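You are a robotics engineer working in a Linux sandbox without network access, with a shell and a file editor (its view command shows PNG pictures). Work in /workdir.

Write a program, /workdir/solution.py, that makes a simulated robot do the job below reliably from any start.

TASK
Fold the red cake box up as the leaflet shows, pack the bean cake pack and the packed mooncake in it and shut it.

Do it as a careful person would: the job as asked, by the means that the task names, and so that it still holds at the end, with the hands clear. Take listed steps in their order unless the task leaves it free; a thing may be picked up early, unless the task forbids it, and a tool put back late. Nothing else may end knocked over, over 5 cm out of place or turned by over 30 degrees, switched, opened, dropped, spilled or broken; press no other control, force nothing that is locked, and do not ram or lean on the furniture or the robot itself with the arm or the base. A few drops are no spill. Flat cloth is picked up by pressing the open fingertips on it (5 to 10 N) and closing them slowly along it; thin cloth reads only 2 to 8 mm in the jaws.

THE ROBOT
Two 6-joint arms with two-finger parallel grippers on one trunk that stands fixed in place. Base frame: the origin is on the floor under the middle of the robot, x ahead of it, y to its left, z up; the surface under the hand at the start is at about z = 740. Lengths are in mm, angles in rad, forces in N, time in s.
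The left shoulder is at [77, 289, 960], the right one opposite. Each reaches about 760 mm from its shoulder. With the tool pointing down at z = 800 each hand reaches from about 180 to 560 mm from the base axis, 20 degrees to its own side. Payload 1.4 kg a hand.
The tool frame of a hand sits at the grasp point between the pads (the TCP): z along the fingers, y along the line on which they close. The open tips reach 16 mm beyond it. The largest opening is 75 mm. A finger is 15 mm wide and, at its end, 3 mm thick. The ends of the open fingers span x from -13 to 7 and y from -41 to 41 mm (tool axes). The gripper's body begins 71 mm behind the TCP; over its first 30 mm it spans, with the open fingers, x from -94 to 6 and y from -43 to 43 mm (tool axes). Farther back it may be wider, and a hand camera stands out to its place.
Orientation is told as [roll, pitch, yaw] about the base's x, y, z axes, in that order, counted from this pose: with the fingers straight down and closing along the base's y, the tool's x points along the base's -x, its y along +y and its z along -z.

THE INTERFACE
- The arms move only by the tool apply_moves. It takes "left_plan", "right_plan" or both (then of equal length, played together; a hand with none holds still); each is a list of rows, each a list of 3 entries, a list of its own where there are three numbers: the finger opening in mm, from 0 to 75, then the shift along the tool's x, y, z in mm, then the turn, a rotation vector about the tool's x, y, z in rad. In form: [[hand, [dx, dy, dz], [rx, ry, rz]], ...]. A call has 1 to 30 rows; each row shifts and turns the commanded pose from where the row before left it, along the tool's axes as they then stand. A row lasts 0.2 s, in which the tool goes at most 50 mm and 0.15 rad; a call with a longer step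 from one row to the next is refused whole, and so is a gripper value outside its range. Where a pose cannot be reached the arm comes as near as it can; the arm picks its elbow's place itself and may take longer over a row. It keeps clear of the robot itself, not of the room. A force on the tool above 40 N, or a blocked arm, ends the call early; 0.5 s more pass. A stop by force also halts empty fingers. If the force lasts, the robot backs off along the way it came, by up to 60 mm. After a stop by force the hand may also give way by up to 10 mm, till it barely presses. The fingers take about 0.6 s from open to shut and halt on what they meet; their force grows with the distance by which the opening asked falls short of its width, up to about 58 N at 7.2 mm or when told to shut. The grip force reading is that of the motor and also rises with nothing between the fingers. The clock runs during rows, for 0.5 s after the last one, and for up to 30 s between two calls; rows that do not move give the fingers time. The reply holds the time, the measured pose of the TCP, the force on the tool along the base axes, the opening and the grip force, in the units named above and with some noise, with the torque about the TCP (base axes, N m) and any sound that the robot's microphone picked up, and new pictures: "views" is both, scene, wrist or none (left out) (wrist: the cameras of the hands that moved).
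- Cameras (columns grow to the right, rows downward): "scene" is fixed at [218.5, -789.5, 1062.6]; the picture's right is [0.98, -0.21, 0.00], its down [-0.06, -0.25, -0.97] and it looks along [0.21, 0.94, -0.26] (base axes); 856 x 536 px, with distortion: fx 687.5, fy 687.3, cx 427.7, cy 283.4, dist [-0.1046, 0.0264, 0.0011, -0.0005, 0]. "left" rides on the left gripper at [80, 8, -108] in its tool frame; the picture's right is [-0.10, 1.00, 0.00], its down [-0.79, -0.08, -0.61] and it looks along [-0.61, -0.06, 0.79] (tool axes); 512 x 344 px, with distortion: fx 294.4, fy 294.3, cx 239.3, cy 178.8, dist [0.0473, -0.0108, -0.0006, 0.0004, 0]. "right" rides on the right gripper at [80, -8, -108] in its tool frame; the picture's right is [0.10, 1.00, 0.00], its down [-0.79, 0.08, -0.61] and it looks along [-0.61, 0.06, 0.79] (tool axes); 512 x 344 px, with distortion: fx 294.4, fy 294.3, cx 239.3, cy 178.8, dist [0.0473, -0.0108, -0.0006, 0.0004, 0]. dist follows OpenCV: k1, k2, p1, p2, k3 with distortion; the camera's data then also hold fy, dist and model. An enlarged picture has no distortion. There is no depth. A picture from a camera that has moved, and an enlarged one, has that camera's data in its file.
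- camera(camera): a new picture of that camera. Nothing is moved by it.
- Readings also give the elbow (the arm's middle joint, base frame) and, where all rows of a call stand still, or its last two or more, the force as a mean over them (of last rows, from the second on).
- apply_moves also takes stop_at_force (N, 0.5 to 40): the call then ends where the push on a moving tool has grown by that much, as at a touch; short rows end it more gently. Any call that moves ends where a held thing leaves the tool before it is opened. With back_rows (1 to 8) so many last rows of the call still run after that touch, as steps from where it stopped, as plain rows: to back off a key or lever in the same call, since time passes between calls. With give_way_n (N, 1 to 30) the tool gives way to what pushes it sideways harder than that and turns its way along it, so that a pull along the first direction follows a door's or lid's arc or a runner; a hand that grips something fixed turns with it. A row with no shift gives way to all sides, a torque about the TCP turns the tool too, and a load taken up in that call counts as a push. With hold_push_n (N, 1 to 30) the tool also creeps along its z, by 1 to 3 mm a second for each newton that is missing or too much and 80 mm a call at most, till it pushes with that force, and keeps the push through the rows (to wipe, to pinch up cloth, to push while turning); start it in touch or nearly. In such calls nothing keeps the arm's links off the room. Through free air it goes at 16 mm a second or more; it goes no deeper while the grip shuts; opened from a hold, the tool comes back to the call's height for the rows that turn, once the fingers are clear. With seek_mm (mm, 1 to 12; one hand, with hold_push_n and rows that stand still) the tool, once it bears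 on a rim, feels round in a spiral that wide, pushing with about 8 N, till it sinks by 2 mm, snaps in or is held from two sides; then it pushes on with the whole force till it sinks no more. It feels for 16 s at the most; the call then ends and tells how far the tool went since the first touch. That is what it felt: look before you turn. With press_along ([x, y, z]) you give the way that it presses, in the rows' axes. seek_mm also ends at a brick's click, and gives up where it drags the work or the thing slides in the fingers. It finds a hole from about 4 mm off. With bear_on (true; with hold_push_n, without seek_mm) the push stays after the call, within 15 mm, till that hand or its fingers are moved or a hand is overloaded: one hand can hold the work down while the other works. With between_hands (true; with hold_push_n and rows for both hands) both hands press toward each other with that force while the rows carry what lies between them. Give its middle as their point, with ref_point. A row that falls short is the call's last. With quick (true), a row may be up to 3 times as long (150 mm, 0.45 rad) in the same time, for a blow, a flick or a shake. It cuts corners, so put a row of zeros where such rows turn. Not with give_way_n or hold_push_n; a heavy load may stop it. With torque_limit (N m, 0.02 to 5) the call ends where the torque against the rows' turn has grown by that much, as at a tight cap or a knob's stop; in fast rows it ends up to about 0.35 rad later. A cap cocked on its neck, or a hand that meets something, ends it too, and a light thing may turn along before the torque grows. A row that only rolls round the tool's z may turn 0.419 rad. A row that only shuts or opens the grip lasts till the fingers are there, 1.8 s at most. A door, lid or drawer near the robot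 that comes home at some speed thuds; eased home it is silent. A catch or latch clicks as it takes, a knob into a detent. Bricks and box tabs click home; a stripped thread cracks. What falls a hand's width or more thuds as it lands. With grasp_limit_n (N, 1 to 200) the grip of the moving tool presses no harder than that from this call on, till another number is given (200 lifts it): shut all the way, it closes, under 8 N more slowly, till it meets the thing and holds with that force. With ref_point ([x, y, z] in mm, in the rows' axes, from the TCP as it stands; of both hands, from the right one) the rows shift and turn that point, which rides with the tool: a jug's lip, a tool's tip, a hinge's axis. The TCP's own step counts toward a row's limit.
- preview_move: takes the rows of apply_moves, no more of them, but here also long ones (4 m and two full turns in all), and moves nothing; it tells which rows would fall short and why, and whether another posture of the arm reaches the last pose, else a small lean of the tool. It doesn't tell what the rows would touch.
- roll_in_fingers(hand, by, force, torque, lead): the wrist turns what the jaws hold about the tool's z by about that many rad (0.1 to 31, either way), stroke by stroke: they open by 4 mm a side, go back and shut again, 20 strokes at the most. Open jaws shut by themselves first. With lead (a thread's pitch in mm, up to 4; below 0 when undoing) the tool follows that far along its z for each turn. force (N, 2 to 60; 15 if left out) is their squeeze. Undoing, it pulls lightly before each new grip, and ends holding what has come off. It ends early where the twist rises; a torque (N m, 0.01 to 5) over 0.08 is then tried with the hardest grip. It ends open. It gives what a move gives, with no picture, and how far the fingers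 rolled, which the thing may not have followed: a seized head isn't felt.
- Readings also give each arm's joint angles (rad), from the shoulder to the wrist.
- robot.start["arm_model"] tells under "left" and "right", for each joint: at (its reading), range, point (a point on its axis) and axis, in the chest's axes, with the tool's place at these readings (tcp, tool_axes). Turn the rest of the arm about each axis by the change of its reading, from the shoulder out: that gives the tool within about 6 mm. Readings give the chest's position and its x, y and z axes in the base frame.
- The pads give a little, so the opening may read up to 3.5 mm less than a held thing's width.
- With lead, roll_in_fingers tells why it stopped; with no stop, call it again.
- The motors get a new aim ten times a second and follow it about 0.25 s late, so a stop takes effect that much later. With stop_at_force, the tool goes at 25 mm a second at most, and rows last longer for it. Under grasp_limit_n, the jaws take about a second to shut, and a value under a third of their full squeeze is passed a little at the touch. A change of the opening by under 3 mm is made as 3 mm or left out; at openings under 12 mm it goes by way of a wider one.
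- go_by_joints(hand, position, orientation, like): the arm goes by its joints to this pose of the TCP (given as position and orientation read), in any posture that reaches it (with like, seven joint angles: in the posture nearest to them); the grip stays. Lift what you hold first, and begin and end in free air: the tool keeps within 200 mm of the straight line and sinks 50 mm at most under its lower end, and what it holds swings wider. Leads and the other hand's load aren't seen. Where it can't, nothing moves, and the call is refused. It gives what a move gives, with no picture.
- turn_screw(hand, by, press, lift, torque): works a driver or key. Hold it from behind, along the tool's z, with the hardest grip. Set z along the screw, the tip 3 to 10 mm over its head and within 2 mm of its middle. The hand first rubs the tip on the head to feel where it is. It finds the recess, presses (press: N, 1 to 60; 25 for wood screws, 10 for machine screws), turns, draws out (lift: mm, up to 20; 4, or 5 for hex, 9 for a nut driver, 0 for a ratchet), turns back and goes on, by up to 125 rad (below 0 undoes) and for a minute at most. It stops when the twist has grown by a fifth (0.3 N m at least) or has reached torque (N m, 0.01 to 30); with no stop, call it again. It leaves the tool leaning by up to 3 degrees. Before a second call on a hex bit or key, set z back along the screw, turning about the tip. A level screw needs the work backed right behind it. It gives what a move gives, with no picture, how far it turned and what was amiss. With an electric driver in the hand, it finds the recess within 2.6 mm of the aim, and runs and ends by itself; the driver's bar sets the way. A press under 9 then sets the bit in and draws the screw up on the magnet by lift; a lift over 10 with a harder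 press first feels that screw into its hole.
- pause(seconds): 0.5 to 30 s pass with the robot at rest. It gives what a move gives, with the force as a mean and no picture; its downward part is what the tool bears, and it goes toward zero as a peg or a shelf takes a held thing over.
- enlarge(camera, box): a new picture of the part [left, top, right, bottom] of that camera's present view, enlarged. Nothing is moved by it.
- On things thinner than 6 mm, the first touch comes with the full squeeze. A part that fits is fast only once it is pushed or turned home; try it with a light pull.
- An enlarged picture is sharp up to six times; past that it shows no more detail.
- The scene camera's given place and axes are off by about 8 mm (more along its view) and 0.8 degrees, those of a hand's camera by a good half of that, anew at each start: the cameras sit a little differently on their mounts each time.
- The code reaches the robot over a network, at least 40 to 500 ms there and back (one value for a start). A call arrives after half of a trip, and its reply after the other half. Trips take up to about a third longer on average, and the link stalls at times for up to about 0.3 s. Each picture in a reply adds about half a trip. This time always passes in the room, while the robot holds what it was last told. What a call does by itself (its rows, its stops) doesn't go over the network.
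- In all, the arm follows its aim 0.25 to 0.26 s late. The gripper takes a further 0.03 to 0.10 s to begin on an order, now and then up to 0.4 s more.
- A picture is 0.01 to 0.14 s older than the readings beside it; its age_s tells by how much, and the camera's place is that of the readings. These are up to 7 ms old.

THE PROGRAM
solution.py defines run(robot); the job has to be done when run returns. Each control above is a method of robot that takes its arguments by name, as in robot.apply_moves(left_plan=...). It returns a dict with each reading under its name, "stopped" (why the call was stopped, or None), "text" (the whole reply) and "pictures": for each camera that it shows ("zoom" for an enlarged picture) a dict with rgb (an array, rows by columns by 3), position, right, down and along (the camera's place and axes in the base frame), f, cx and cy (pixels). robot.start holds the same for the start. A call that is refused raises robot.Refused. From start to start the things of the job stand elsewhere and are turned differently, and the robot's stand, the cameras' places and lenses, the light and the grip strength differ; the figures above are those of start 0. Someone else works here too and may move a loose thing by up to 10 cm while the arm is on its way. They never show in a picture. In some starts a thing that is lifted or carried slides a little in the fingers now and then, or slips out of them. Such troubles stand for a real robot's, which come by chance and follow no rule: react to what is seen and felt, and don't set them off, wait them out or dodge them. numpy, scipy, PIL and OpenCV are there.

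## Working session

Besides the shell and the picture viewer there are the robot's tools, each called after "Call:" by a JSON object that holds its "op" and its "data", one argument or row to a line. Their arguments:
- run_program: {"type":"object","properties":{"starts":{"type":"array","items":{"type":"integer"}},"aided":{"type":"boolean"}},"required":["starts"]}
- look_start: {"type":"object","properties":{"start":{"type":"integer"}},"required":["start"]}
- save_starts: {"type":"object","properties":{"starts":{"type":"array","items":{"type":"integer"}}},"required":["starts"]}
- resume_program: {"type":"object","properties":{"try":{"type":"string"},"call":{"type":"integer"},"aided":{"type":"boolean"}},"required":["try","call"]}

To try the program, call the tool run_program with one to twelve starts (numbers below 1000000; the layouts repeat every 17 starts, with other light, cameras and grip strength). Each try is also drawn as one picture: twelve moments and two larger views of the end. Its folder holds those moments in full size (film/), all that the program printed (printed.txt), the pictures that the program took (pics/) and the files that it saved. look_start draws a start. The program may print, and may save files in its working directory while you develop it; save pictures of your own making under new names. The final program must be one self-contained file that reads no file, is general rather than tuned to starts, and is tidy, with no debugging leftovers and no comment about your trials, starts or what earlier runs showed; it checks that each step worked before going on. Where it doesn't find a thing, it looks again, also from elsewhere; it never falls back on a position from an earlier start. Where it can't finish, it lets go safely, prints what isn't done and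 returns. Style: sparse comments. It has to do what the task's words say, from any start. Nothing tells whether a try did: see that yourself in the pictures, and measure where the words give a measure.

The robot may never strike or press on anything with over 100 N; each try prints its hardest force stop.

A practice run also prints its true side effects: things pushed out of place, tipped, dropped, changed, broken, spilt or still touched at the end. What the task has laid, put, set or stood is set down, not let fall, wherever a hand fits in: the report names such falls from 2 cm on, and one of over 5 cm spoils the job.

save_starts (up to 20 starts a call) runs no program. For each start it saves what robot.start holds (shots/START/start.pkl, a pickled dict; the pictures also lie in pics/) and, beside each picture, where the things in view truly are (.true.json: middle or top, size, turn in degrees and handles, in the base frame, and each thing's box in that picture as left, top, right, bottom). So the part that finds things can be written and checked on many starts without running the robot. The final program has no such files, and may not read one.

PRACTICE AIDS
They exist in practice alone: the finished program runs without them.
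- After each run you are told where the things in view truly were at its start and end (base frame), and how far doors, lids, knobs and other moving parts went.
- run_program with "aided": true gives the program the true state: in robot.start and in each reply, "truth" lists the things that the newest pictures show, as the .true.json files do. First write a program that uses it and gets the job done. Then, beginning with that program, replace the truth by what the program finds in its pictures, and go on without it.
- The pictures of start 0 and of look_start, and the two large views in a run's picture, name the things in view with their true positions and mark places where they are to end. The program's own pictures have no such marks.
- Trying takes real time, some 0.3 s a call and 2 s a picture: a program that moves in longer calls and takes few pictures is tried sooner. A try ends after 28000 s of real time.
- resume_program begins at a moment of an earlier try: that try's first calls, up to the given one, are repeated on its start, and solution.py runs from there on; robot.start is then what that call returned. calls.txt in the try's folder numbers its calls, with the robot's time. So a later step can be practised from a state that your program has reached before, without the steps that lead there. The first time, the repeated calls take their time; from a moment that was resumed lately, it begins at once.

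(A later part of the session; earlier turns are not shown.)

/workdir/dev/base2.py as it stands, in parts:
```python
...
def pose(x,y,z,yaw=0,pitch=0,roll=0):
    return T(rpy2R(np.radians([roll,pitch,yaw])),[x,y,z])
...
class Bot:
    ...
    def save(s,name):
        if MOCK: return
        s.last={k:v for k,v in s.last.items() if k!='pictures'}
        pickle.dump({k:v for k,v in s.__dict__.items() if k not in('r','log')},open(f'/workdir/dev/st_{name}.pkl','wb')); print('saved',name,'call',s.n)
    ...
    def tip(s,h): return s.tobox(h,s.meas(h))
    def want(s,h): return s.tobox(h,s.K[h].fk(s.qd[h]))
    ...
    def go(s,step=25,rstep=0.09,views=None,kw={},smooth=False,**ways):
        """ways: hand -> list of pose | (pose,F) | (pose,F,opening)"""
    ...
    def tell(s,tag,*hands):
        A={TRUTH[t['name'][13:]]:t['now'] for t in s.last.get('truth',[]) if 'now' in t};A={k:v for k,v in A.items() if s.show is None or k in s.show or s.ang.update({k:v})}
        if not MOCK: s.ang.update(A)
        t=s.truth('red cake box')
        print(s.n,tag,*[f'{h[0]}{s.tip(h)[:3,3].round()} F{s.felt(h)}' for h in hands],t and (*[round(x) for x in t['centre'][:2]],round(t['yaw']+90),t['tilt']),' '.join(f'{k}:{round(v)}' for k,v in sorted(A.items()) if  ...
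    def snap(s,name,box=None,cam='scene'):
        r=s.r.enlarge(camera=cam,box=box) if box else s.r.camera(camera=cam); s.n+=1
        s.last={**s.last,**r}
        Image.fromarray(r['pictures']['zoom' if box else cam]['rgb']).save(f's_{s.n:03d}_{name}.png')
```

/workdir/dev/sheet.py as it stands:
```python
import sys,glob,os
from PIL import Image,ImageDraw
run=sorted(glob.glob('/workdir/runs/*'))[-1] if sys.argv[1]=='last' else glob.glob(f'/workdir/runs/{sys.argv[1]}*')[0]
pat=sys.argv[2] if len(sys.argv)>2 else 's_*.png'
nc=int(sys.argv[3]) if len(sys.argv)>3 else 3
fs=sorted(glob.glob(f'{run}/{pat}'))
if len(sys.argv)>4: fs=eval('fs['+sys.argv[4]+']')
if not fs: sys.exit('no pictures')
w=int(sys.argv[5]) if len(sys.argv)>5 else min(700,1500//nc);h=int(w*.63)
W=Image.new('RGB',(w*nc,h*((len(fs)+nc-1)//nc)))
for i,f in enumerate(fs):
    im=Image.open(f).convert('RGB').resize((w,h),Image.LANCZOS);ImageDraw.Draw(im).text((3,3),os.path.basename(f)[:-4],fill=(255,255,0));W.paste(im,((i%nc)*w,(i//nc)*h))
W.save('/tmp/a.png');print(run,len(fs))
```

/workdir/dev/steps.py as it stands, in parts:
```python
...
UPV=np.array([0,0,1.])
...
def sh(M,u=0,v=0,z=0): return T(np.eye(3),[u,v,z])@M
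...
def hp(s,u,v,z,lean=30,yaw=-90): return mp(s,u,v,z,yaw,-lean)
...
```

```bash
cd /workdir; ls runs/054*/pics | tail -12; python3 - <<'E'
import pickle
for n in ('c10','c11'):
    d=pickle.load(open(f'/workdir/dev/st_{n}.pkl','rb'));print([k for k in d['last'] if not k.startswith(('left','right'))]);print(d['last']['text'][:900]);print(d['heard'])
E
python3 dev/sheet.py last 'pics/*_[lr]*.png' 2 '-4:' 1000
```

```text
126_scene.json
126_scene.png
134_right.json
134_right.png
134_scene.json
134_scene.png
135_right.json
135_right.png
135_scene.json
135_scene.png
136_right.json
136_right.png
/workdir/runs/054_start1 3Traceback (most recent call last):
  File "<stdin>", line 3, in <module>
ModuleNotFoundError: No module named 'kin'
```

View /workdir/runs/054_start1/film.png

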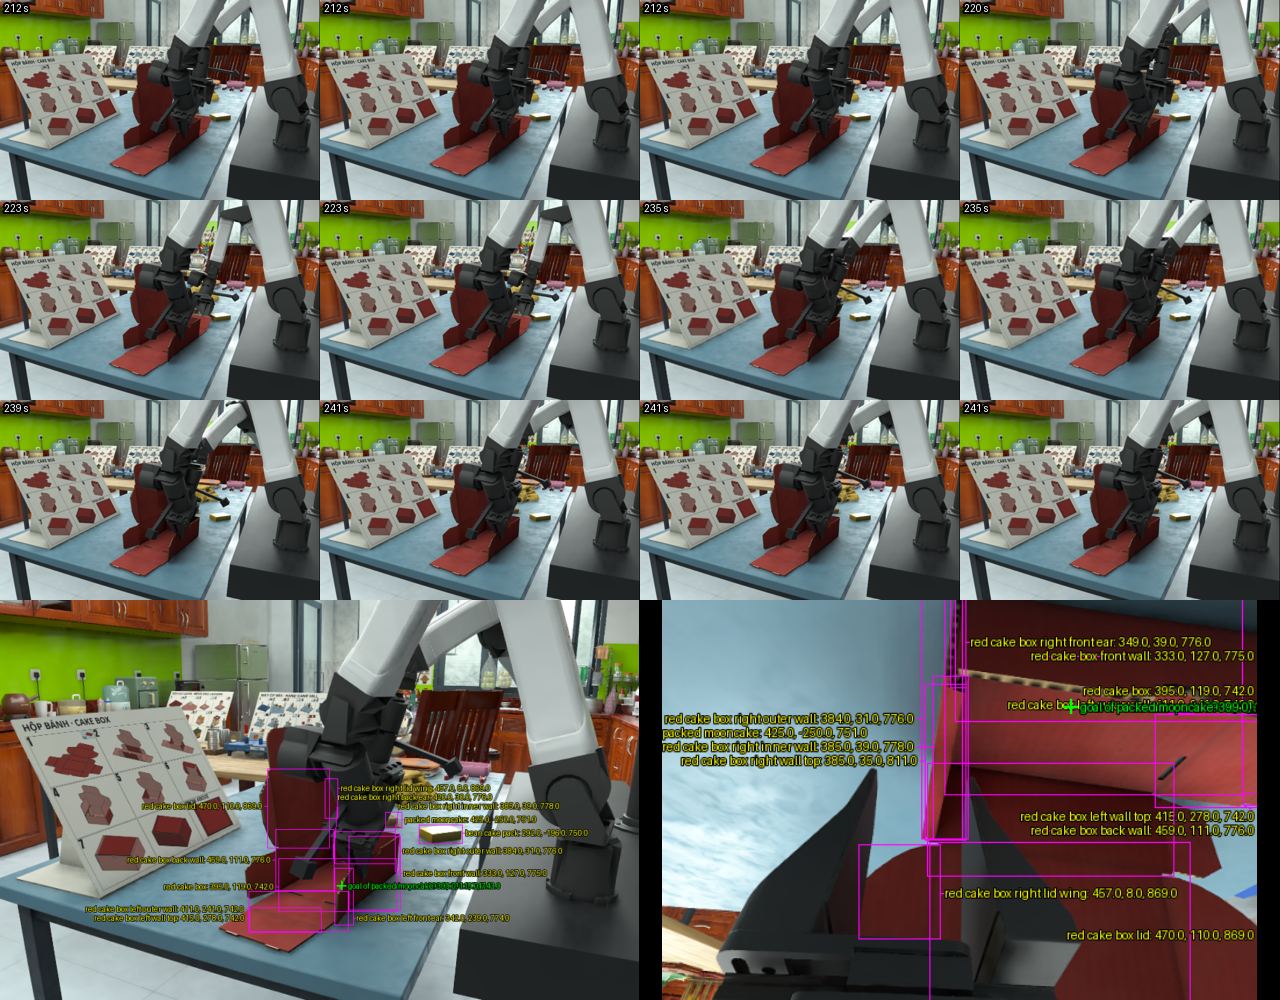

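```bash
cd /workdir/dev; python3 - <<'E'
import pickle
for n in ('c10','c11'):
    d=pickle.load(open(f'/workdir/dev/st_{n}.pkl','rb'));print([k for k in d['last'] if not k.startswith(('left','right'))]);print(d['last']['text'][:1200]);print(d['heard'])
E
```

```text
['stopped', 'text', 'time', 'chest position', 'chest axes', 'truth']
time: 238.5
left_position: [338.1, 185.1, 788.3]
left_orientation: [-0.002, -0.602, -1.705]
left_force: [-0.7, -0.8, 10.5]
left_mean force: [-0.01, -0.02, 10.34]
left_wrist_torque: [0.12, -0.08, 0.16]
left_opening: 2.4
left_finger_force: 56.0
left_joint angles: [0.199, 0.365, 0.0, 2.253, 0.482, 0.97, -1.492]
left_elbow: [171.9, 277.0, 1206.8]
right_position: [353.5, 47.6, 787.2]
right_orientation: [0.047, -0.3, -0.171]
right_force: [-1.4, -2.9, 1.6]
right_mean force: [-1.9, -3.05, 1.65]
right_wrist_torque: [0.43, 0.15, -0.14]
right_opening: 8.5
right_finger_force: 56.1
right_joint angles: [0.874, 0.782, 0.0, 1.504, 0.66, 1.805, 1.014]
right_elbow: [192.0, -142.0, 1147.0]
right joints allow a turn about the tool's z of: [1.047, -1.571]
chest position: [-0.1, -0.1, 960.0]
chest axes: [[1.0, 0.0, 0.0001], [0.0, 1.0, 0.0001], [-0.0001, -0.0001, 1.0]]
[]
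['stopped', 'text', 'time', 'chest position', 'chest axes', 'truth', 'taken']
taken
[]
```

View /workdir/runs/054_start1/pics/136_right.png

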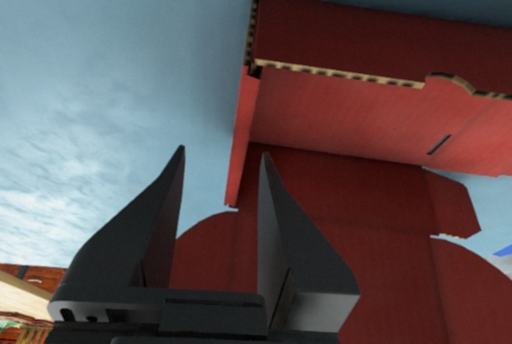

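```bash
cd /workdir; cat > solution.py <<'E'
import sys; sys.path.insert(0,'/workdir/dev')
from steps import *
def run(robot):
    b=Bot(robot,'c11');b.show='rin rtop rout back front'.split()
    b.go(left=[(None,None,30)]*3+[sh(b.want('left'),0,40,60),hp(1,-120,150,150,20)],views='scene');b.tell('free')
    b.snap('z1',[420,290,540,370])
    M=pose(-10,-83,74,0,-18,10)
    b.go(right=[(sh(b.want('right'),z=10),None,0),sh(M,z=20),sh(M,z=5)])
    for F in (5,10,15,20,25,30):
        b.go(right=[(M,-F*UPV)],views='both');b.tell(F,'right');print([k for k in b.last if not k.startswith(('left','right'))])
    b.snap('z2',[420,290,540,370])
    b.go(right=[M,sh(M,0,-20,40)],views='both');b.tell('off');b.snap('z3',[420,290,540,370])
E
python3 dev/mock.py 1 c11
```

```text
calls 9 time 15
```

Call:
{"op": "resume_program", "data": {
  "try": "054_start1",
  "call": 101,
  "aided": true
}}

```text
start 1: the program ran to its end; ended at 260 s after 12 calls; force stops 0; side effects: none; picture: runs/055_start1/film.png
truly, at the start (base frame, mm): red cake box middle [379.0, 122.0, 741.0], turned -80.0 degrees; bean cake pack middle [292.0, -196.0, 750.0], turned 46.0 degrees; red cake box inside top [383.0, 123.0, 743.0], turned -80.0 degrees; packed mooncake middle [425.0, -250.0, 751.0], turned -151.0 degrees; red cake box left outer wall middle [359.0, 243.0, 741.0], turned to 0.0 degrees (shut 90.0, open 0.0); red cake box front wall middle [286.0, 106.0, 741.0], turned to 0.0 degrees (shut 90.0, open 0.0); red cake box left front ear middle [268.0, 217.0, 741.0], turned to -0.0 degrees (shut 90.0, open 0.0); red cake box left wall top middle [353.0, 280.0, 741.0], turned to 0.0 degrees (shut 90.0, open 0.0); red cake box back wall middle [474.0, 138.0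, 741.0], turned to -0.0 degrees (shut 90.0, open 0.0); red cake box left back ear middle [453.0, 249.0, 741.0], turned to 0.0 degrees (shut 90.0, open 0.0); red cake box left inner wall middle [347.0, 316.0, 741.0], turned to 0.0 degrees (shut 90.0, open 0.0); red cake box right outer wall middle [400.0, 1.0, 741.0], turned to 0.0 degrees (shut 90.0, open 0.0); red cake box right front ear middle [305.0, -5.0, 741.0], turned to -0.0 degrees (shut 90.0, open 0.0); red cake box right back ear middle [491.0, 27.0, 741.0], turned to 0.0 degrees (shut 90.0, open 0.0); red cake box right wall top middle [406.0, -36.0, 741.0], turned to 0.0 degrees (shut 90.0, open 0.0); red cake box left lid wing middle [550.0, 255.0, 741.0], turned to 0.0 degrees (shut 90.0, open 0.0)
truly, at the end (base frame, mm): red cake box middle [395.0, 119.0, 741.0], turned -97.0 degrees; bean cake pack middle [292.0, -196.0, 750.0], turned 46.0 degrees; red cake box inside top [399.0, 119.0, 743.0], turned -97.0 degrees; packed mooncake middle [425.0, -250.0, 751.0], turned -151.0 degrees; red cake box right wall top middle [385.0, 35.0, 811.0], turned to 69.4 degrees (shut 90.0, open 0.0); red cake box right lid wing middle [457.0, 8.0, 869.0], turned to 1.4 degrees (shut 90.0, open 0.0); red cake box right inner wall middle [385.0, 39.0, 778.0], turned to 109.3 degrees (shut 90.0, open 0.0); red cake box right outer wall middle [384.0, 31.0, 776.0], turned to 89.9 degrees (shut 90.0, open 0.0); red cake box right front ear middle [349.0, 39.0, 776.0], turned to 89.6 degrees (shut 90.0, open 0.0); red cake box right back ear middle [420.0, 30.0, 776.0], turned to 89.6 degrees (shut 90.0, open 0.0); red cake box lid middle [470.0, 110.0, 869.0], turned to -4.9 degrees (shut 90.0, open 0.0); red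 cake box front wall middle [333.0, 127.0, 775.0], turned to 87.1 degrees (shut 90.0, open 0.0); red cake box left front ear middle [342.0, 239.0, 774.0], turned to -10.2 degrees (shut 90.0, open 0.0); red cake box back wall middle [459.0, 111.0, 776.0], turned to 86.1 degrees (shut 90.0, open 0.0); red cake box tuck flap middle [484.0, 108.0, 958.0], turned to 0.1 degrees (shut 90.0, open 0.0); red cake box left lid wing middle [473.0, 211.0, 871.0], turned to 21.8 degrees (shut 90.0, open 0.0)
truly, parts that move: red cake box left outer wall turns from 90 (shut) to 0 (open) degrees: 0 at the start, 0 to 0.3 on the way, 0.1 at the end; red cake box front wall turns from 90 (shut) to 0 (open) degrees: 0 at the start, 0 to 87.6 on the way, 87.1 at the end; red cake box left front ear turns from 90 (shut) to 0 (open) degrees: -0 at the start, -10.2 to -0 on the way, -10.2 at the end; red cake box left wall top turns from 90 (shut) to 0 (open) degrees: 0 at the start, 0 to 0.3 on the way, 0.3 at the end; red cake box back wall turns from 90 (shut) to 0 (open) degrees: -0 at the start, -0 to 87.8 on the way, 86.1 at the end; red cake box left back ear turns from 90 (shut) to 0 (open) degrees: 0 at the start, -18.3 to 0 on the way, -18.3 at the end; red cake box left inner wall turns from 90 (shut) to 0 (open) degrees: 0 at the start, 0 to 0.2 on the way, 0.2 at the end; red cake box right outer wall turns from 90 (shut) to 0 (open) degrees: 0 at the start, 0 to 90.4 on the way, 89.9 at the end
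102 free (395, 119, -7, 0) back:86 front:87 rin:109 rout:90 rtop:69
105 5 r[-15. -95.  58.] F[-0.   0.5 -3.6] (395, 119, -7, 0) back:86 front:87 rin:109 rout:90 rtop:69
['stopped', 'text', 'time', 'chest position', 'chest axes', 'truth', 'pictures']
106 10 r[ -26. -110.   41.] F[ 0.   0.3 -4.3] (395, 119, -7, 0) back:86 front:87 rin:109 rout:90 rtop:69
['stopped', 'text', 'time', 'chest position', 'chest axes', 'truth', 'pictures']
107 15 r[ -38. -126.   27.] F[-0.   0.1 -4.8] (395, 119, -7, 0) back:86 front:87 rin:109 rout:90 rtop:69
['stopped', 'text', 'time', 'chest position', 'chest axes', 'truth', 'pictures']
108 20 r[ -51. -144.   11.] F[-0.1 -0.2 -3.9] (395, 119, -7, 0) back:86 front:87 rin:109 rout:90 rtop:69
['stopped', 'text', 'time', 'chest position', 'chest axes', 'truth', 'pictures']
109 25 r[ -58. -155.    3.] F[-0.5 -1.1 -5.1] (395, 119, -7, 0) back:86 front:87 rin:109 rout:90 rtop:69
['stopped', 'text', 'time', 'chest position', 'chest axes', 'truth', 'pictures']
110 30 r[ -59. -156.    2.] F[-1.5 -2.4 -9.7] (395, 119, -7, 0) back:86 front:87 rin:109 rout:90 rtop:69
['stopped', 'text', 'time', 'chest position', 'chest axes', 'truth', 'pictures']
112 off (395, 119, -7, 0) back:86 front:87 rin:109 rout:90 rtop:69
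```

```bash
cd /workdir; ls runs/055*/s_*; python3 dev/sheet.py last 's_*z1.png' 1 ':' 900
```

```text
runs/055_start1/s_103_z1.png
runs/055_start1/s_111_z2.png
runs/055_start1/s_113_z3.png
/workdir/runs/055_start1 1
```

View /tmp/a.png

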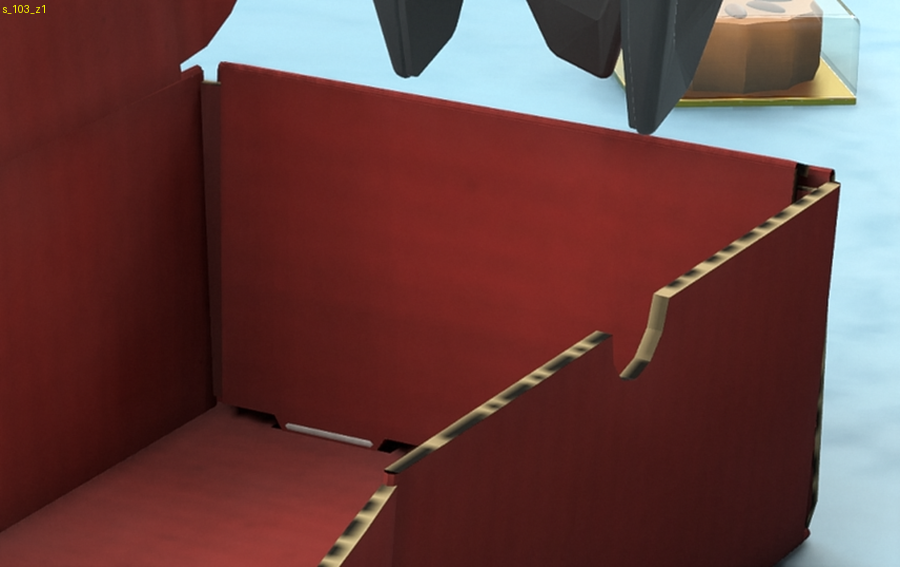

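```bash
cd /workdir; cat > solution.py <<'E'
import sys; sys.path.insert(0,'/workdir/dev')
from steps import *
def run(robot):
    b=Bot(robot,'c11');b.show='rin rtop rout back front'.split()
    b.go(left=[(None,None,30)]*3+[sh(b.want('left'),0,40,60),hp(1,-120,150,150,20)],views='scene');b.tell('free')
    M=pose(-10,-72,76,0,-18,0)
    b.go(right=[(sh(b.want('right'),z=10),None,0),sh(M,z=20),sh(M,z=8)]);b.tell('over','right')
    b.snap('z1',[420,290,540,370])
    for F in (5,10,15,20,25,30):
        b.go(right=[(M,-F*UPV)],views='both');b.tell(F,'right');print([k for k in b.last if not k.startswith(('left','right'))][5:])
        if b.tip('right')[2,3]<60: break
    b.snap('z2',[420,290,540,370])
    b.go(right=[M,sh(M,0,-20,40)],views='both');b.tell('off');b.snap('z3',[420,290,540,370])
E
python3 dev/mock.py 1 c11
```

```text
calls 9 time 15
```

Call:
{"op": "resume_program", "data": {
  "try": "054_start1",
  "call": 101,
  "aided": true
}}

```text
start 1: the program ran to its end; ended at 260 s after 12 calls; force stops 0; side effects: none; picture: runs/056_start1/film.png
truly, at the start (base frame, mm): red cake box middle [379.0, 122.0, 741.0], turned -80.0 degrees; bean cake pack middle [292.0, -196.0, 750.0], turned 46.0 degrees; red cake box inside top [383.0, 123.0, 743.0], turned -80.0 degrees; packed mooncake middle [425.0, -250.0, 751.0], turned -151.0 degrees; red cake box left outer wall middle [359.0, 243.0, 741.0], turned to 0.0 degrees (shut 90.0, open 0.0); red cake box front wall middle [286.0, 106.0, 741.0], turned to 0.0 degrees (shut 90.0, open 0.0); red cake box left front ear middle [268.0, 217.0, 741.0], turned to -0.0 degrees (shut 90.0, open 0.0); red cake box left wall top middle [353.0, 280.0, 741.0], turned to 0.0 degrees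 (shut 90.0, open 0.0); red cake box back wall middle [474.0, 138.0, 741.0], turned to -0.0 degrees (shut 90.0, open 0.0); red cake box left back ear middle [453.0, 249.0, 741.0], turned to 0.0 degrees (shut 90.0, open 0.0); red cake box left inner wall middle [347.0, 316.0, 741.0], turned to 0.0 degrees (shut 90.0, open 0.0); red cake box right outer wall middle [400.0, 1.0, 741.0], turned to 0.0 degrees (shut 90.0, open 0.0); red cake box right front ear middle [305.0, -5.0, 741.0], turned to -0.0 degrees (shut 90.0, open 0.0); red cake box right back ear middle [491.0, 27.0, 741.0], turned to 0.0 degrees (shut 90.0, open 0.0); red cake box right wall top middle [406.0, -36.0, 741.0], turned to 0.0 degrees (shut 90.0, open 0.0); red cake box left lid wing middle [550.0, 255.0, 741.0], turned to 0.0 degrees (shut 90.0, open 0.0)
truly, at the end (base frame, mm): red cake box middle [395.0, 119.0, 741.0], turned -97.0 degrees; bean cake pack middle [292.0, -196.0, 750.0], turned 46.0 degrees; red cake box inside top [399.0, 119.0, 743.0], turned -97.0 degrees; packed mooncake middle [425.0, -250.0, 751.0], turned -151.0 degrees; red cake box right wall top middle [385.0, 35.0, 811.0], turned to 69.6 degrees (shut 90.0, open 0.0); red cake box right lid wing middle [457.0, 8.0, 869.0], turned to 1.4 degrees (shut 90.0, open 0.0); red cake box right inner wall middle [385.0, 39.0, 778.0], turned to 108.7 degrees (shut 90.0, open 0.0); red cake box right outer wall middle [384.0, 31.0, 776.0], turned to 89.8 degrees (shut 90.0, open 0.0); red cake box right front ear middle [349.0, 39.0, 776.0], turned to 89.6 degrees (shut 90.0, open 0.0); red cake box right back ear middle [420.0, 30.0, 776.0], turned to 89.6 degrees (shut 90.0, open 0.0); red cake box lid middle [470.0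, 110.0, 869.0], turned to -4.9 degrees (shut 90.0, open 0.0); red cake box front wall middle [333.0, 127.0, 775.0], turned to 87.0 degrees (shut 90.0, open 0.0); red cake box left front ear middle [342.0, 239.0, 774.0], turned to -10.2 degrees (shut 90.0, open 0.0); red cake box back wall middle [459.0, 111.0, 776.0], turned to 86.1 degrees (shut 90.0, open 0.0); red cake box tuck flap middle [484.0, 108.0, 958.0], turned to 0.1 degrees (shut 90.0, open 0.0); red cake box left lid wing middle [473.0, 211.0, 871.0], turned to 21.8 degrees (shut 90.0, open 0.0)
truly, parts that move: red cake box left outer wall turns from 90 (shut) to 0 (open) degrees: 0 at the start, 0 to 0.1 on the way, 0.1 at the end; red cake box front wall turns from 90 (shut) to 0 (open) degrees: 0 at the start, 0 to 87.1 on the way, 87 at the end; red cake box left front ear turns from 90 (shut) to 0 (open) degrees: -0 at the start, -10.2 to -0 on the way, -10.2 at the end; red cake box left wall top turns from 90 (shut) to 0 (open) degrees: 0 at the start, 0 to 0.3 on the way, 0.3 at the end; red cake box back wall turns from 90 (shut) to 0 (open) degrees: -0 at the start, -0 to 86.1 on the way, 86.1 at the end; red cake box left back ear turns from 90 (shut) to 0 (open) degrees: 0 at the start, 0 to 0 on the way, 0 at the end; red cake box left inner wall turns from 90 (shut) to 0 (open) degrees: 0 at the start, 0 to 0 on the way, 0 at the end; red cake box right outer wall turns from 90 (shut) to 0 (open) degrees: 0 at the start, 0 to 89.9 on the way, 89.8 at the end
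102 free (395, 119, -7, 0) back:86 front:87 rin:109 rout:90 rtop:69
103 over r[ -6. -72.  88.] F[ 0.9  0.8 -5.5] (395, 119, -7, 0) back:86 front:87 rin:109 rout:90 rtop:69
105 5 r[ -9. -75.  78.] F[  1.1   1.1 -10.5] (395, 119, -7, 0) back:86 front:87 rin:109 rout:90 rtop:70
['truth', 'pictures']
106 10 r[-10. -75.  77.] F[  0.9   0.9 -15. ] (395, 119, -7, 0) back:86 front:87 rin:109 rout:90 rtop:70
['truth', 'pictures']
107 15 r[-10. -75.  76.] F[  0.7   0.7 -19.6] (395, 119, -7, 0) back:86 front:87 rin:109 rout:90 rtop:70
['truth', 'pictures']
108 20 r[-12. -76.  75.] F[  0.5   0.5 -24. ] (395, 119, -7, 0) back:86 front:87 rin:109 rout:90 rtop:70
['truth', 'pictures']
109 25 r[-13. -77.  72.] F[  0.2   0.3 -28.1] (395, 119, -7, 0) back:86 front:87 rin:109 rout:90 rtop:70
['truth', 'pictures']
110 30 r[-15. -79.  67.] F[ -0.2  -0.2 -32.2] (395, 119, -7, 0) back:86 front:87 rin:108 rout:90 rtop:70
['truth', 'pictures']
112 off (395, 119, -7, 0) back:86 front:87 rin:109 rout:90 rtop:70
```

```bash
cd /workdir; python3 dev/sheet.py last 's_*z[23].png' 2 ':' 1400; grep -l "sound\|click" -r runs/05*/printed.txt runs/05*/calls.txt shots/1 2>/dev/null | head
```

```text
/workdir/runs/056_start1 2
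```

View /tmp/a.png

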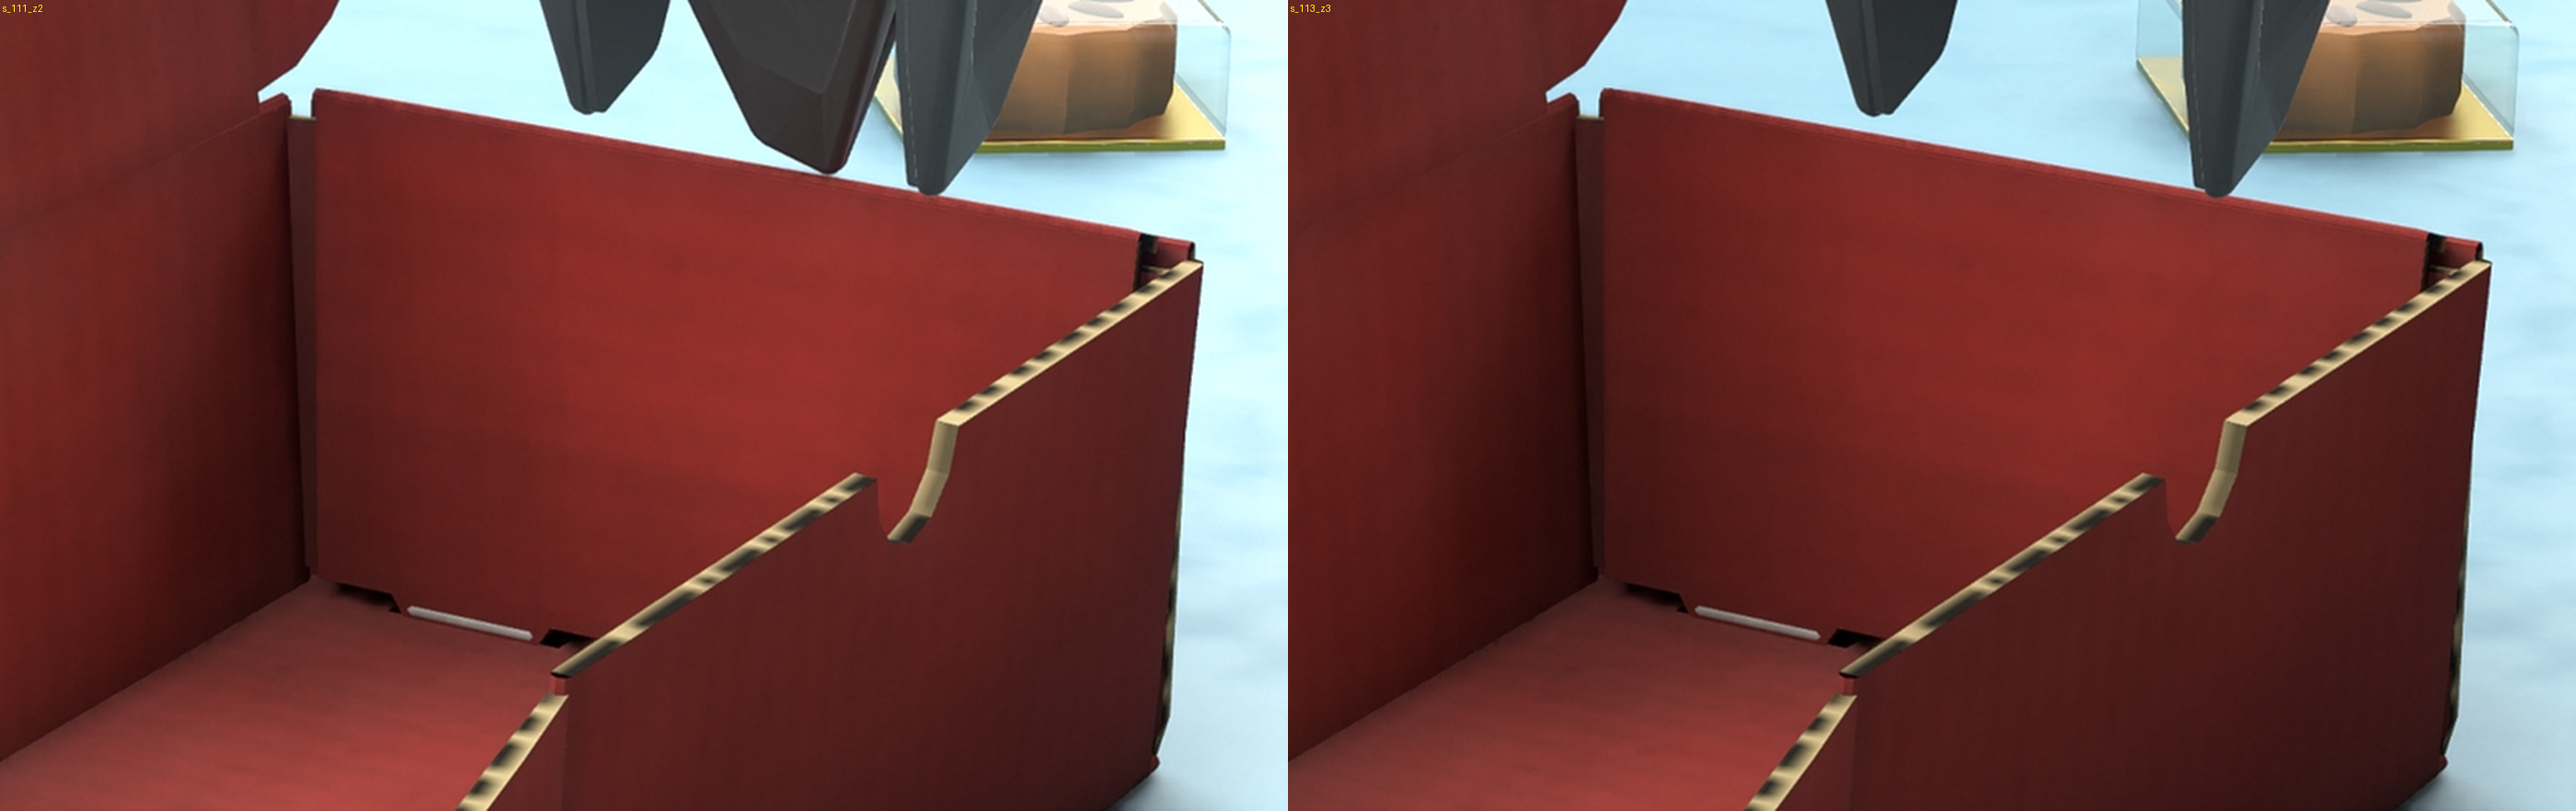

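```bash
cd /workdir; cat > solution.py <<'E'
import sys; sys.path.insert(0,'/workdir/dev')
from steps import *
def run(robot):
    b=Bot(robot,'c11');b.show='rin rtop rout back front'.split()
    b.go(left=[(None,None,30)]*3+[sh(b.want('left'),0,40,60),hp(1,-120,150,150,20)],right=[sh(b.want('right'),0,-60,40)],views='scene');b.tell('free')
    b.snap('z1',[385,370,485,435])
    b.snap('z2',[385,440,485,505])
    b.go(left=[pose(-50,150,150,-30,-10,0),(pose(-30,85,80,0,-5,0),None,75)],views='both')
    b.snap('z3',[150,20,330,140],cam='left')
    b.snap('z4',cam='left')
E
python3 dev/mock.py 1 c11
```

```text
calls 2 time 8
```

Call:
{"op": "resume_program", "data": {
  "try": "054_start1",
  "call": 101,
  "aided": true
}}

```text
start 1: the program ran to its end; ended at 251 s after 6 calls; force stops 0; side effects: none; picture: runs/057_start1/film.png
truly, at the start (base frame, mm): red cake box middle [379.0, 122.0, 741.0], turned -80.0 degrees; bean cake pack middle [292.0, -196.0, 750.0], turned 46.0 degrees; red cake box inside top [383.0, 123.0, 743.0], turned -80.0 degrees; packed mooncake middle [425.0, -250.0, 751.0], turned -151.0 degrees; red cake box left outer wall middle [359.0, 243.0, 741.0], turned to 0.0 degrees (shut 90.0, open 0.0); red cake box front wall middle [286.0, 106.0, 741.0], turned to 0.0 degrees (shut 90.0, open 0.0); red cake box left front ear middle [268.0, 217.0, 741.0], turned to -0.0 degrees (shut 90.0, open 0.0); red cake box left wall top middle [353.0, 280.0, 741.0], turned to 0.0 degrees (shut 90.0, open 0.0); red cake box back wall middle [474.0, 138.0, 741.0], turned to -0.0 degrees (shut 90.0, open 0.0); red cake box left back ear middle [453.0, 249.0, 741.0], turned to 0.0 degrees (shut 90.0, open 0.0); red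 cake box left inner wall middle [347.0, 316.0, 741.0], turned to 0.0 degrees (shut 90.0, open 0.0); red cake box right outer wall middle [400.0, 1.0, 741.0], turned to 0.0 degrees (shut 90.0, open 0.0); red cake box right front ear middle [305.0, -5.0, 741.0], turned to -0.0 degrees (shut 90.0, open 0.0); red cake box right back ear middle [491.0, 27.0, 741.0], turned to 0.0 degrees (shut 90.0, open 0.0); red cake box right wall top middle [406.0, -36.0, 741.0], turned to 0.0 degrees (shut 90.0, open 0.0); red cake box left lid wing middle [550.0, 255.0, 741.0], turned to 0.0 degrees (shut 90.0, open 0.0)
truly, at the end (base frame, mm): red cake box middle [395.0, 119.0, 741.0], turned -97.0 degrees; bean cake pack middle [292.0, -196.0, 750.0], turned 46.0 degrees; red cake box inside top [399.0, 119.0, 743.0], turned -97.0 degrees; packed mooncake middle [425.0, -250.0, 751.0], turned -151.0 degrees; red cake box left front ear middle [342.0, 239.0, 774.0], turned to -10.2 degrees (shut 90.0, open 0.0); red cake box right wall top middle [385.0, 35.0, 811.0], turned to 69.4 degrees (shut 90.0, open 0.0); red cake box front wall middle [333.0, 127.0, 775.0], turned to 87.1 degrees (shut 90.0, open 0.0); red cake box left lid wing middle [473.0, 211.0, 871.0], turned to 21.8 degrees (shut 90.0, open 0.0); red cake box left outer wall middle [411.0, 241.0, 742.0], turned to 0.1 degrees (shut 90.0, open 0.0); red cake box right lid wing middle [457.0, 8.0, 869.0], turned to 1.4 degrees (shut 90.0, open 0.0); red cake box left wall top middle [415.0, 278.0, 742.0], turned to 0.3 degrees (shut 90.0, open 0.0); red cake box left back ear middle [481.0, 220.0, 774.0], turned to -18.3 degrees (shut 90.0, open 0.0); red cake box right front ear middle [349.0, 39.0, 776.0],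 turned to 89.6 degrees (shut 90.0, open 0.0); red cake box right outer wall middle [384.0, 31.0, 776.0], turned to 89.9 degrees (shut 90.0, open 0.0); red cake box right inner wall middle [385.0, 39.0, 778.0], turned to 109.3 degrees (shut 90.0, open 0.0); red cake box lid middle [470.0, 110.0, 869.0], turned to -4.9 degrees (shut 90.0, open 0.0)
truly, parts that move: red cake box left outer wall turns from 90 (shut) to 0 (open) degrees: 0 at the start, 0 to 0.1 on the way, 0.1 at the end; red cake box front wall turns from 90 (shut) to 0 (open) degrees: 0 at the start, 0 to 87.1 on the way, 87.1 at the end; red cake box left front ear turns from 90 (shut) to 0 (open) degrees: -0 at the start, -10.2 to -0 on the way, -10.2 at the end; red cake box left wall top turns from 90 (shut) to 0 (open) degrees: 0 at the start, 0 to 0.3 on the way, 0.3 at the end; red cake box back wall turns from 90 (shut) to 0 (open) degrees: -0 at the start, -0 to 86.1 on the way, 86.1 at the end; red cake box left back ear turns from 90 (shut) to 0 (open) degrees: 0 at the start, -18.3 to 0 on the way, -18.3 at the end; red cake box left inner wall turns from 90 (shut) to 0 (open) degrees: 0 at the start, 0 to 0 on the way, 0 at the end; red cake box right outer wall turns from 90 (shut) to 0 (open) degrees: 0 at the start, 0 to 89.9 on the way, 89.9 at the end
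102 free (395, 119, -7, 0) front:87 rin:109 rout:90 rtop:69
```

```bash
cd /workdir; python3 dev/sheet.py last 's_*z*.png' 2 ':' 850
```

```text
/workdir/runs/057_start1 4
```

View /tmp/a.png

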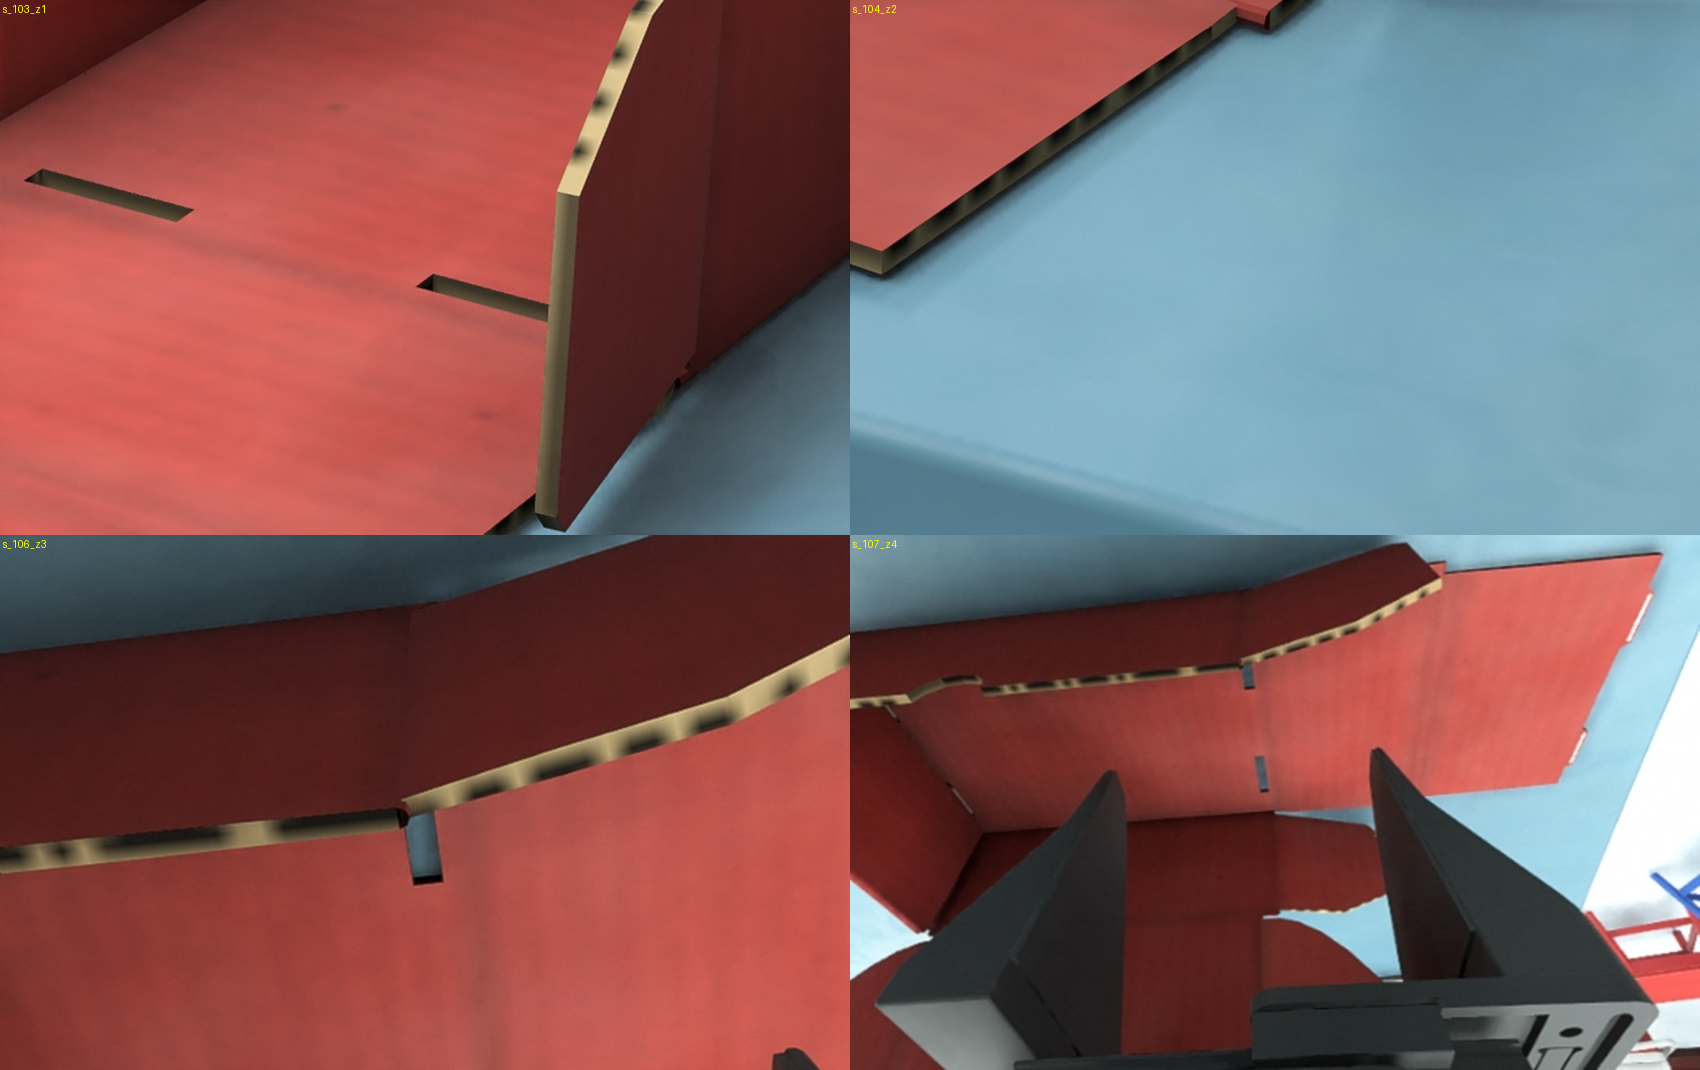

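```bash
cd /workdir; cat > solution.py <<'E'
import sys; sys.path.insert(0,'/workdir/dev')
from steps import *
def run(robot):
    b=Bot(robot,'c10');b.show='rin rtop rout back front'.split()
    for F in (20,14,10,7,5,3):
        b.go(right=[(None,None,0)]*3,kw=dict(grasp_limit_n=F),views='wrist');b.tell(F,'right');print(b.last['right_opening'],b.last['right_finger_force'],{k:v for k,v in b.last.items() if not k.startswith(('left','right','chest','text','truth','pictures'))})
    b.go(right=[(None,None,40)]*4+[sh(b.want('right'),0,0,70)],views='both');b.tell('open');b.save('c11')
E
python3 dev/mock.py 1 c10
```

```text
!! run:6 | r fing-rfe -1, r fing-rout 0, r fing-rtop -1, r fing-rin -1
calls 7 time 9
```

Call:
{"op": "resume_program", "data": {
  "try": "054_start1",
  "call": 99,
  "aided": true
}}

```text
start 1: the program ran to its end; ended at 249 s after 7 calls; force stops 0; side effects: gift front is still touched; picture: runs/058_start1/film.png
truly, at the start (base frame, mm): red cake box middle [379.0, 122.0, 741.0], turned -80.0 degrees; bean cake pack middle [292.0, -196.0, 750.0], turned 46.0 degrees; red cake box inside top [383.0, 123.0, 743.0], turned -80.0 degrees; packed mooncake middle [425.0, -250.0, 751.0], turned -151.0 degrees; red cake box left outer wall middle [359.0, 243.0, 741.0], turned to 0.0 degrees (shut 90.0, open 0.0); red cake box front wall middle [286.0, 106.0, 741.0], turned to 0.0 degrees (shut 90.0, open 0.0); red cake box left front ear middle [268.0, 217.0, 741.0], turned to -0.0 degrees (shut 90.0, open 0.0); red cake box left wall top middle [353.0, 280.0, 741.0], turned to 0.0 degrees (shut 90.0, open 0.0); red cake box back wall middle [474.0, 138.0, 741.0], turned to -0.0 degrees (shut 90.0, open 0.0);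 red cake box left back ear middle [453.0, 249.0, 741.0], turned to 0.0 degrees (shut 90.0, open 0.0); red cake box left inner wall middle [347.0, 316.0, 741.0], turned to 0.0 degrees (shut 90.0, open 0.0); red cake box right outer wall middle [400.0, 1.0, 741.0], turned to 0.0 degrees (shut 90.0, open 0.0); red cake box right front ear middle [305.0, -5.0, 741.0], turned to -0.0 degrees (shut 90.0, open 0.0); red cake box right back ear middle [491.0, 27.0, 741.0], turned to 0.0 degrees (shut 90.0, open 0.0); red cake box right wall top middle [406.0, -36.0, 741.0], turned to 0.0 degrees (shut 90.0, open 0.0); red cake box left lid wing middle [550.0, 255.0, 741.0], turned to 0.0 degrees (shut 90.0, open 0.0)
truly, at the end (base frame, mm): red cake box middle [396.0, 119.0, 742.0], turned -97.0 degrees; bean cake pack middle [292.0, -196.0, 750.0], turned 46.0 degrees; red cake box inside top [400.0, 119.0, 743.0], turned -97.0 degrees; packed mooncake middle [425.0, -250.0, 751.0], turned -151.0 degrees; red cake box right wall top middle [385.0, 35.0, 810.0], turned to 75.0 degrees (shut 90.0, open 0.0); red cake box left front ear middle [342.0, 239.0, 774.0], turned to -10.2 degrees (shut 90.0, open 0.0); red cake box front wall middle [333.0, 127.0, 775.0], turned to 87.1 degrees (shut 90.0, open 0.0); red cake box right front ear middle [350.0, 39.0, 776.0], turned to 89.6 degrees (shut 90.0, open 0.0); red cake box right inner wall middle [386.0, 38.0, 778.0], turned to 104.2 degrees (shut 90.0, open 0.0); red cake box right outer wall middle [385.0, 31.0, 776.0], turned to 89.7 degrees (shut 90.0, open 0.0); red cake box right back ear middle [421.0, 30.0, 776.0], turned to 89.6 degrees (shut 90.0, open 0.0); red cake box right lid wing middle [457.0, 8.0,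 869.0], turned to 1.4 degrees (shut 90.0, open 0.0); red cake box left outer wall middle [411.0, 241.0, 742.0], turned to 0.1 degrees (shut 90.0, open 0.0); red cake box left wall top middle [415.0, 278.0, 742.0], turned to 0.3 degrees (shut 90.0, open 0.0); red cake box lid middle [470.0, 110.0, 869.0], turned to -4.9 degrees (shut 90.0, open 0.0); red cake box back wall middle [459.0, 111.0, 776.0], turned to 86.1 degrees (shut 90.0, open 0.0)
truly, parts that move: red cake box left outer wall turns from 90 (shut) to 0 (open) degrees: 0 at the start, 0 to 0.3 on the way, 0.1 at the end; red cake box front wall turns from 90 (shut) to 0 (open) degrees: 0 at the start, 0 to 87.6 on the way, 87.1 at the end; red cake box left front ear turns from 90 (shut) to 0 (open) degrees: -0 at the start, -10.2 to -0 on the way, -10.2 at the end; red cake box left wall top turns from 90 (shut) to 0 (open) degrees: 0 at the start, 0 to 0.3 on the way, 0.3 at the end; red cake box back wall turns from 90 (shut) to 0 (open) degrees: -0 at the start, -0 to 87.8 on the way, 86.1 at the end; red cake box left back ear turns from 90 (shut) to 0 (open) degrees: 0 at the start, -18.3 to 0 on the way, -18.3 at the end; red cake box left inner wall turns from 90 (shut) to 0 (open) degrees: 0 at the start, 0 to 0.2 on the way, 0.2 at the end; red cake box right outer wall turns from 90 (shut) to 0 (open) degrees: 0 at the start, 0 to 90.4 on the way, 89.7 at the end
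100 20 r[-22. -75.  32.] F[ 1.4 -1.1 -2.4] (396, 119, -7, 1) back:86 front:88 rin:109 rout:90 rtop:71
8.8 24.1 {'stopped': None, 'time': 239.9}
101 14 r[-22. -75.  32.] F[ 1.3 -1.  -2.4] (396, 119, -7, 1) back:86 front:88 rin:109 rout:90 rtop:71
8.8 17.6 {'stopped': None, 'time': 241.2}
102 10 r[-22. -75.  32.] F[ 1.2 -1.1 -2.3] (396, 119, -7, 1) back:86 front:88 rin:109 rout:90 rtop:72
9.2 11.7 {'stopped': None, 'time': 242.6}
103 7 r[-22. -75.  32.] F[ 1.4 -0.5 -4.2] (396, 119, -7, 0) back:86 front:87 rin:107 rout:90 rtop:73
9.5 7.5 {'stopped': None, 'time': 243.9}
104 5 r[-22. -75.  32.] F[ 1.4 -0.5 -4.2] (396, 119, -7, 0) back:86 front:87 rin:107 rout:90 rtop:74
9.5 7.4 {'stopped': None, 'time': 245.2}
105 3 r[-22. -75.  32.] F[ 1.4 -0.5 -4.2] (396, 119, -7, 0) back:86 front:87 rin:106 rout:90 rtop:74
9.5 5.6 {'stopped': None, 'time': 246.5}
106 open (396, 119, -7, 0) back:86 front:87 rin:104 rout:90 rtop:75
saved c11 call 106
```

```bash
cd /workdir; cat > solution.py <<'E'
import sys; sys.path.insert(0,'/workdir/dev')
from steps import *
def run(robot):
    b=Bot(robot,'c11');b.show='rin rtop rout back front'.split()
    b.go(left=[(None,None,30)]*3+[sh(b.want('left'),0,40,60),hp(1,-120,150,150,20)],views='scene');b.tell('free')
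    M=pose(-10,-71,78,0,-18,0)
    b.go(right=[(sh(b.want('right'),z=10),None,0),sh(M,z=20),sh(M,z=8)]);b.tell('over','right')
    b.snap('z1',[420,290,540,370])
    for F in (3,6,10,15,20,25,30):
        b.go(right=[(M,-F*UPV)],views='both');b.tell(F,'right');print({k:v for k,v in b.last.items() if not k.startswith(('left','right','chest','text','truth','pictures'))})
        if b.tip('right')[2,3]<60: break
    b.go(right=[M,sh(M,0,-20,40)],views='both');b.tell('off');b.snap('z3',[420,290,540,370])
E
python3 dev/mock.py 1 c11
```

```text
calls 10 time 16
```

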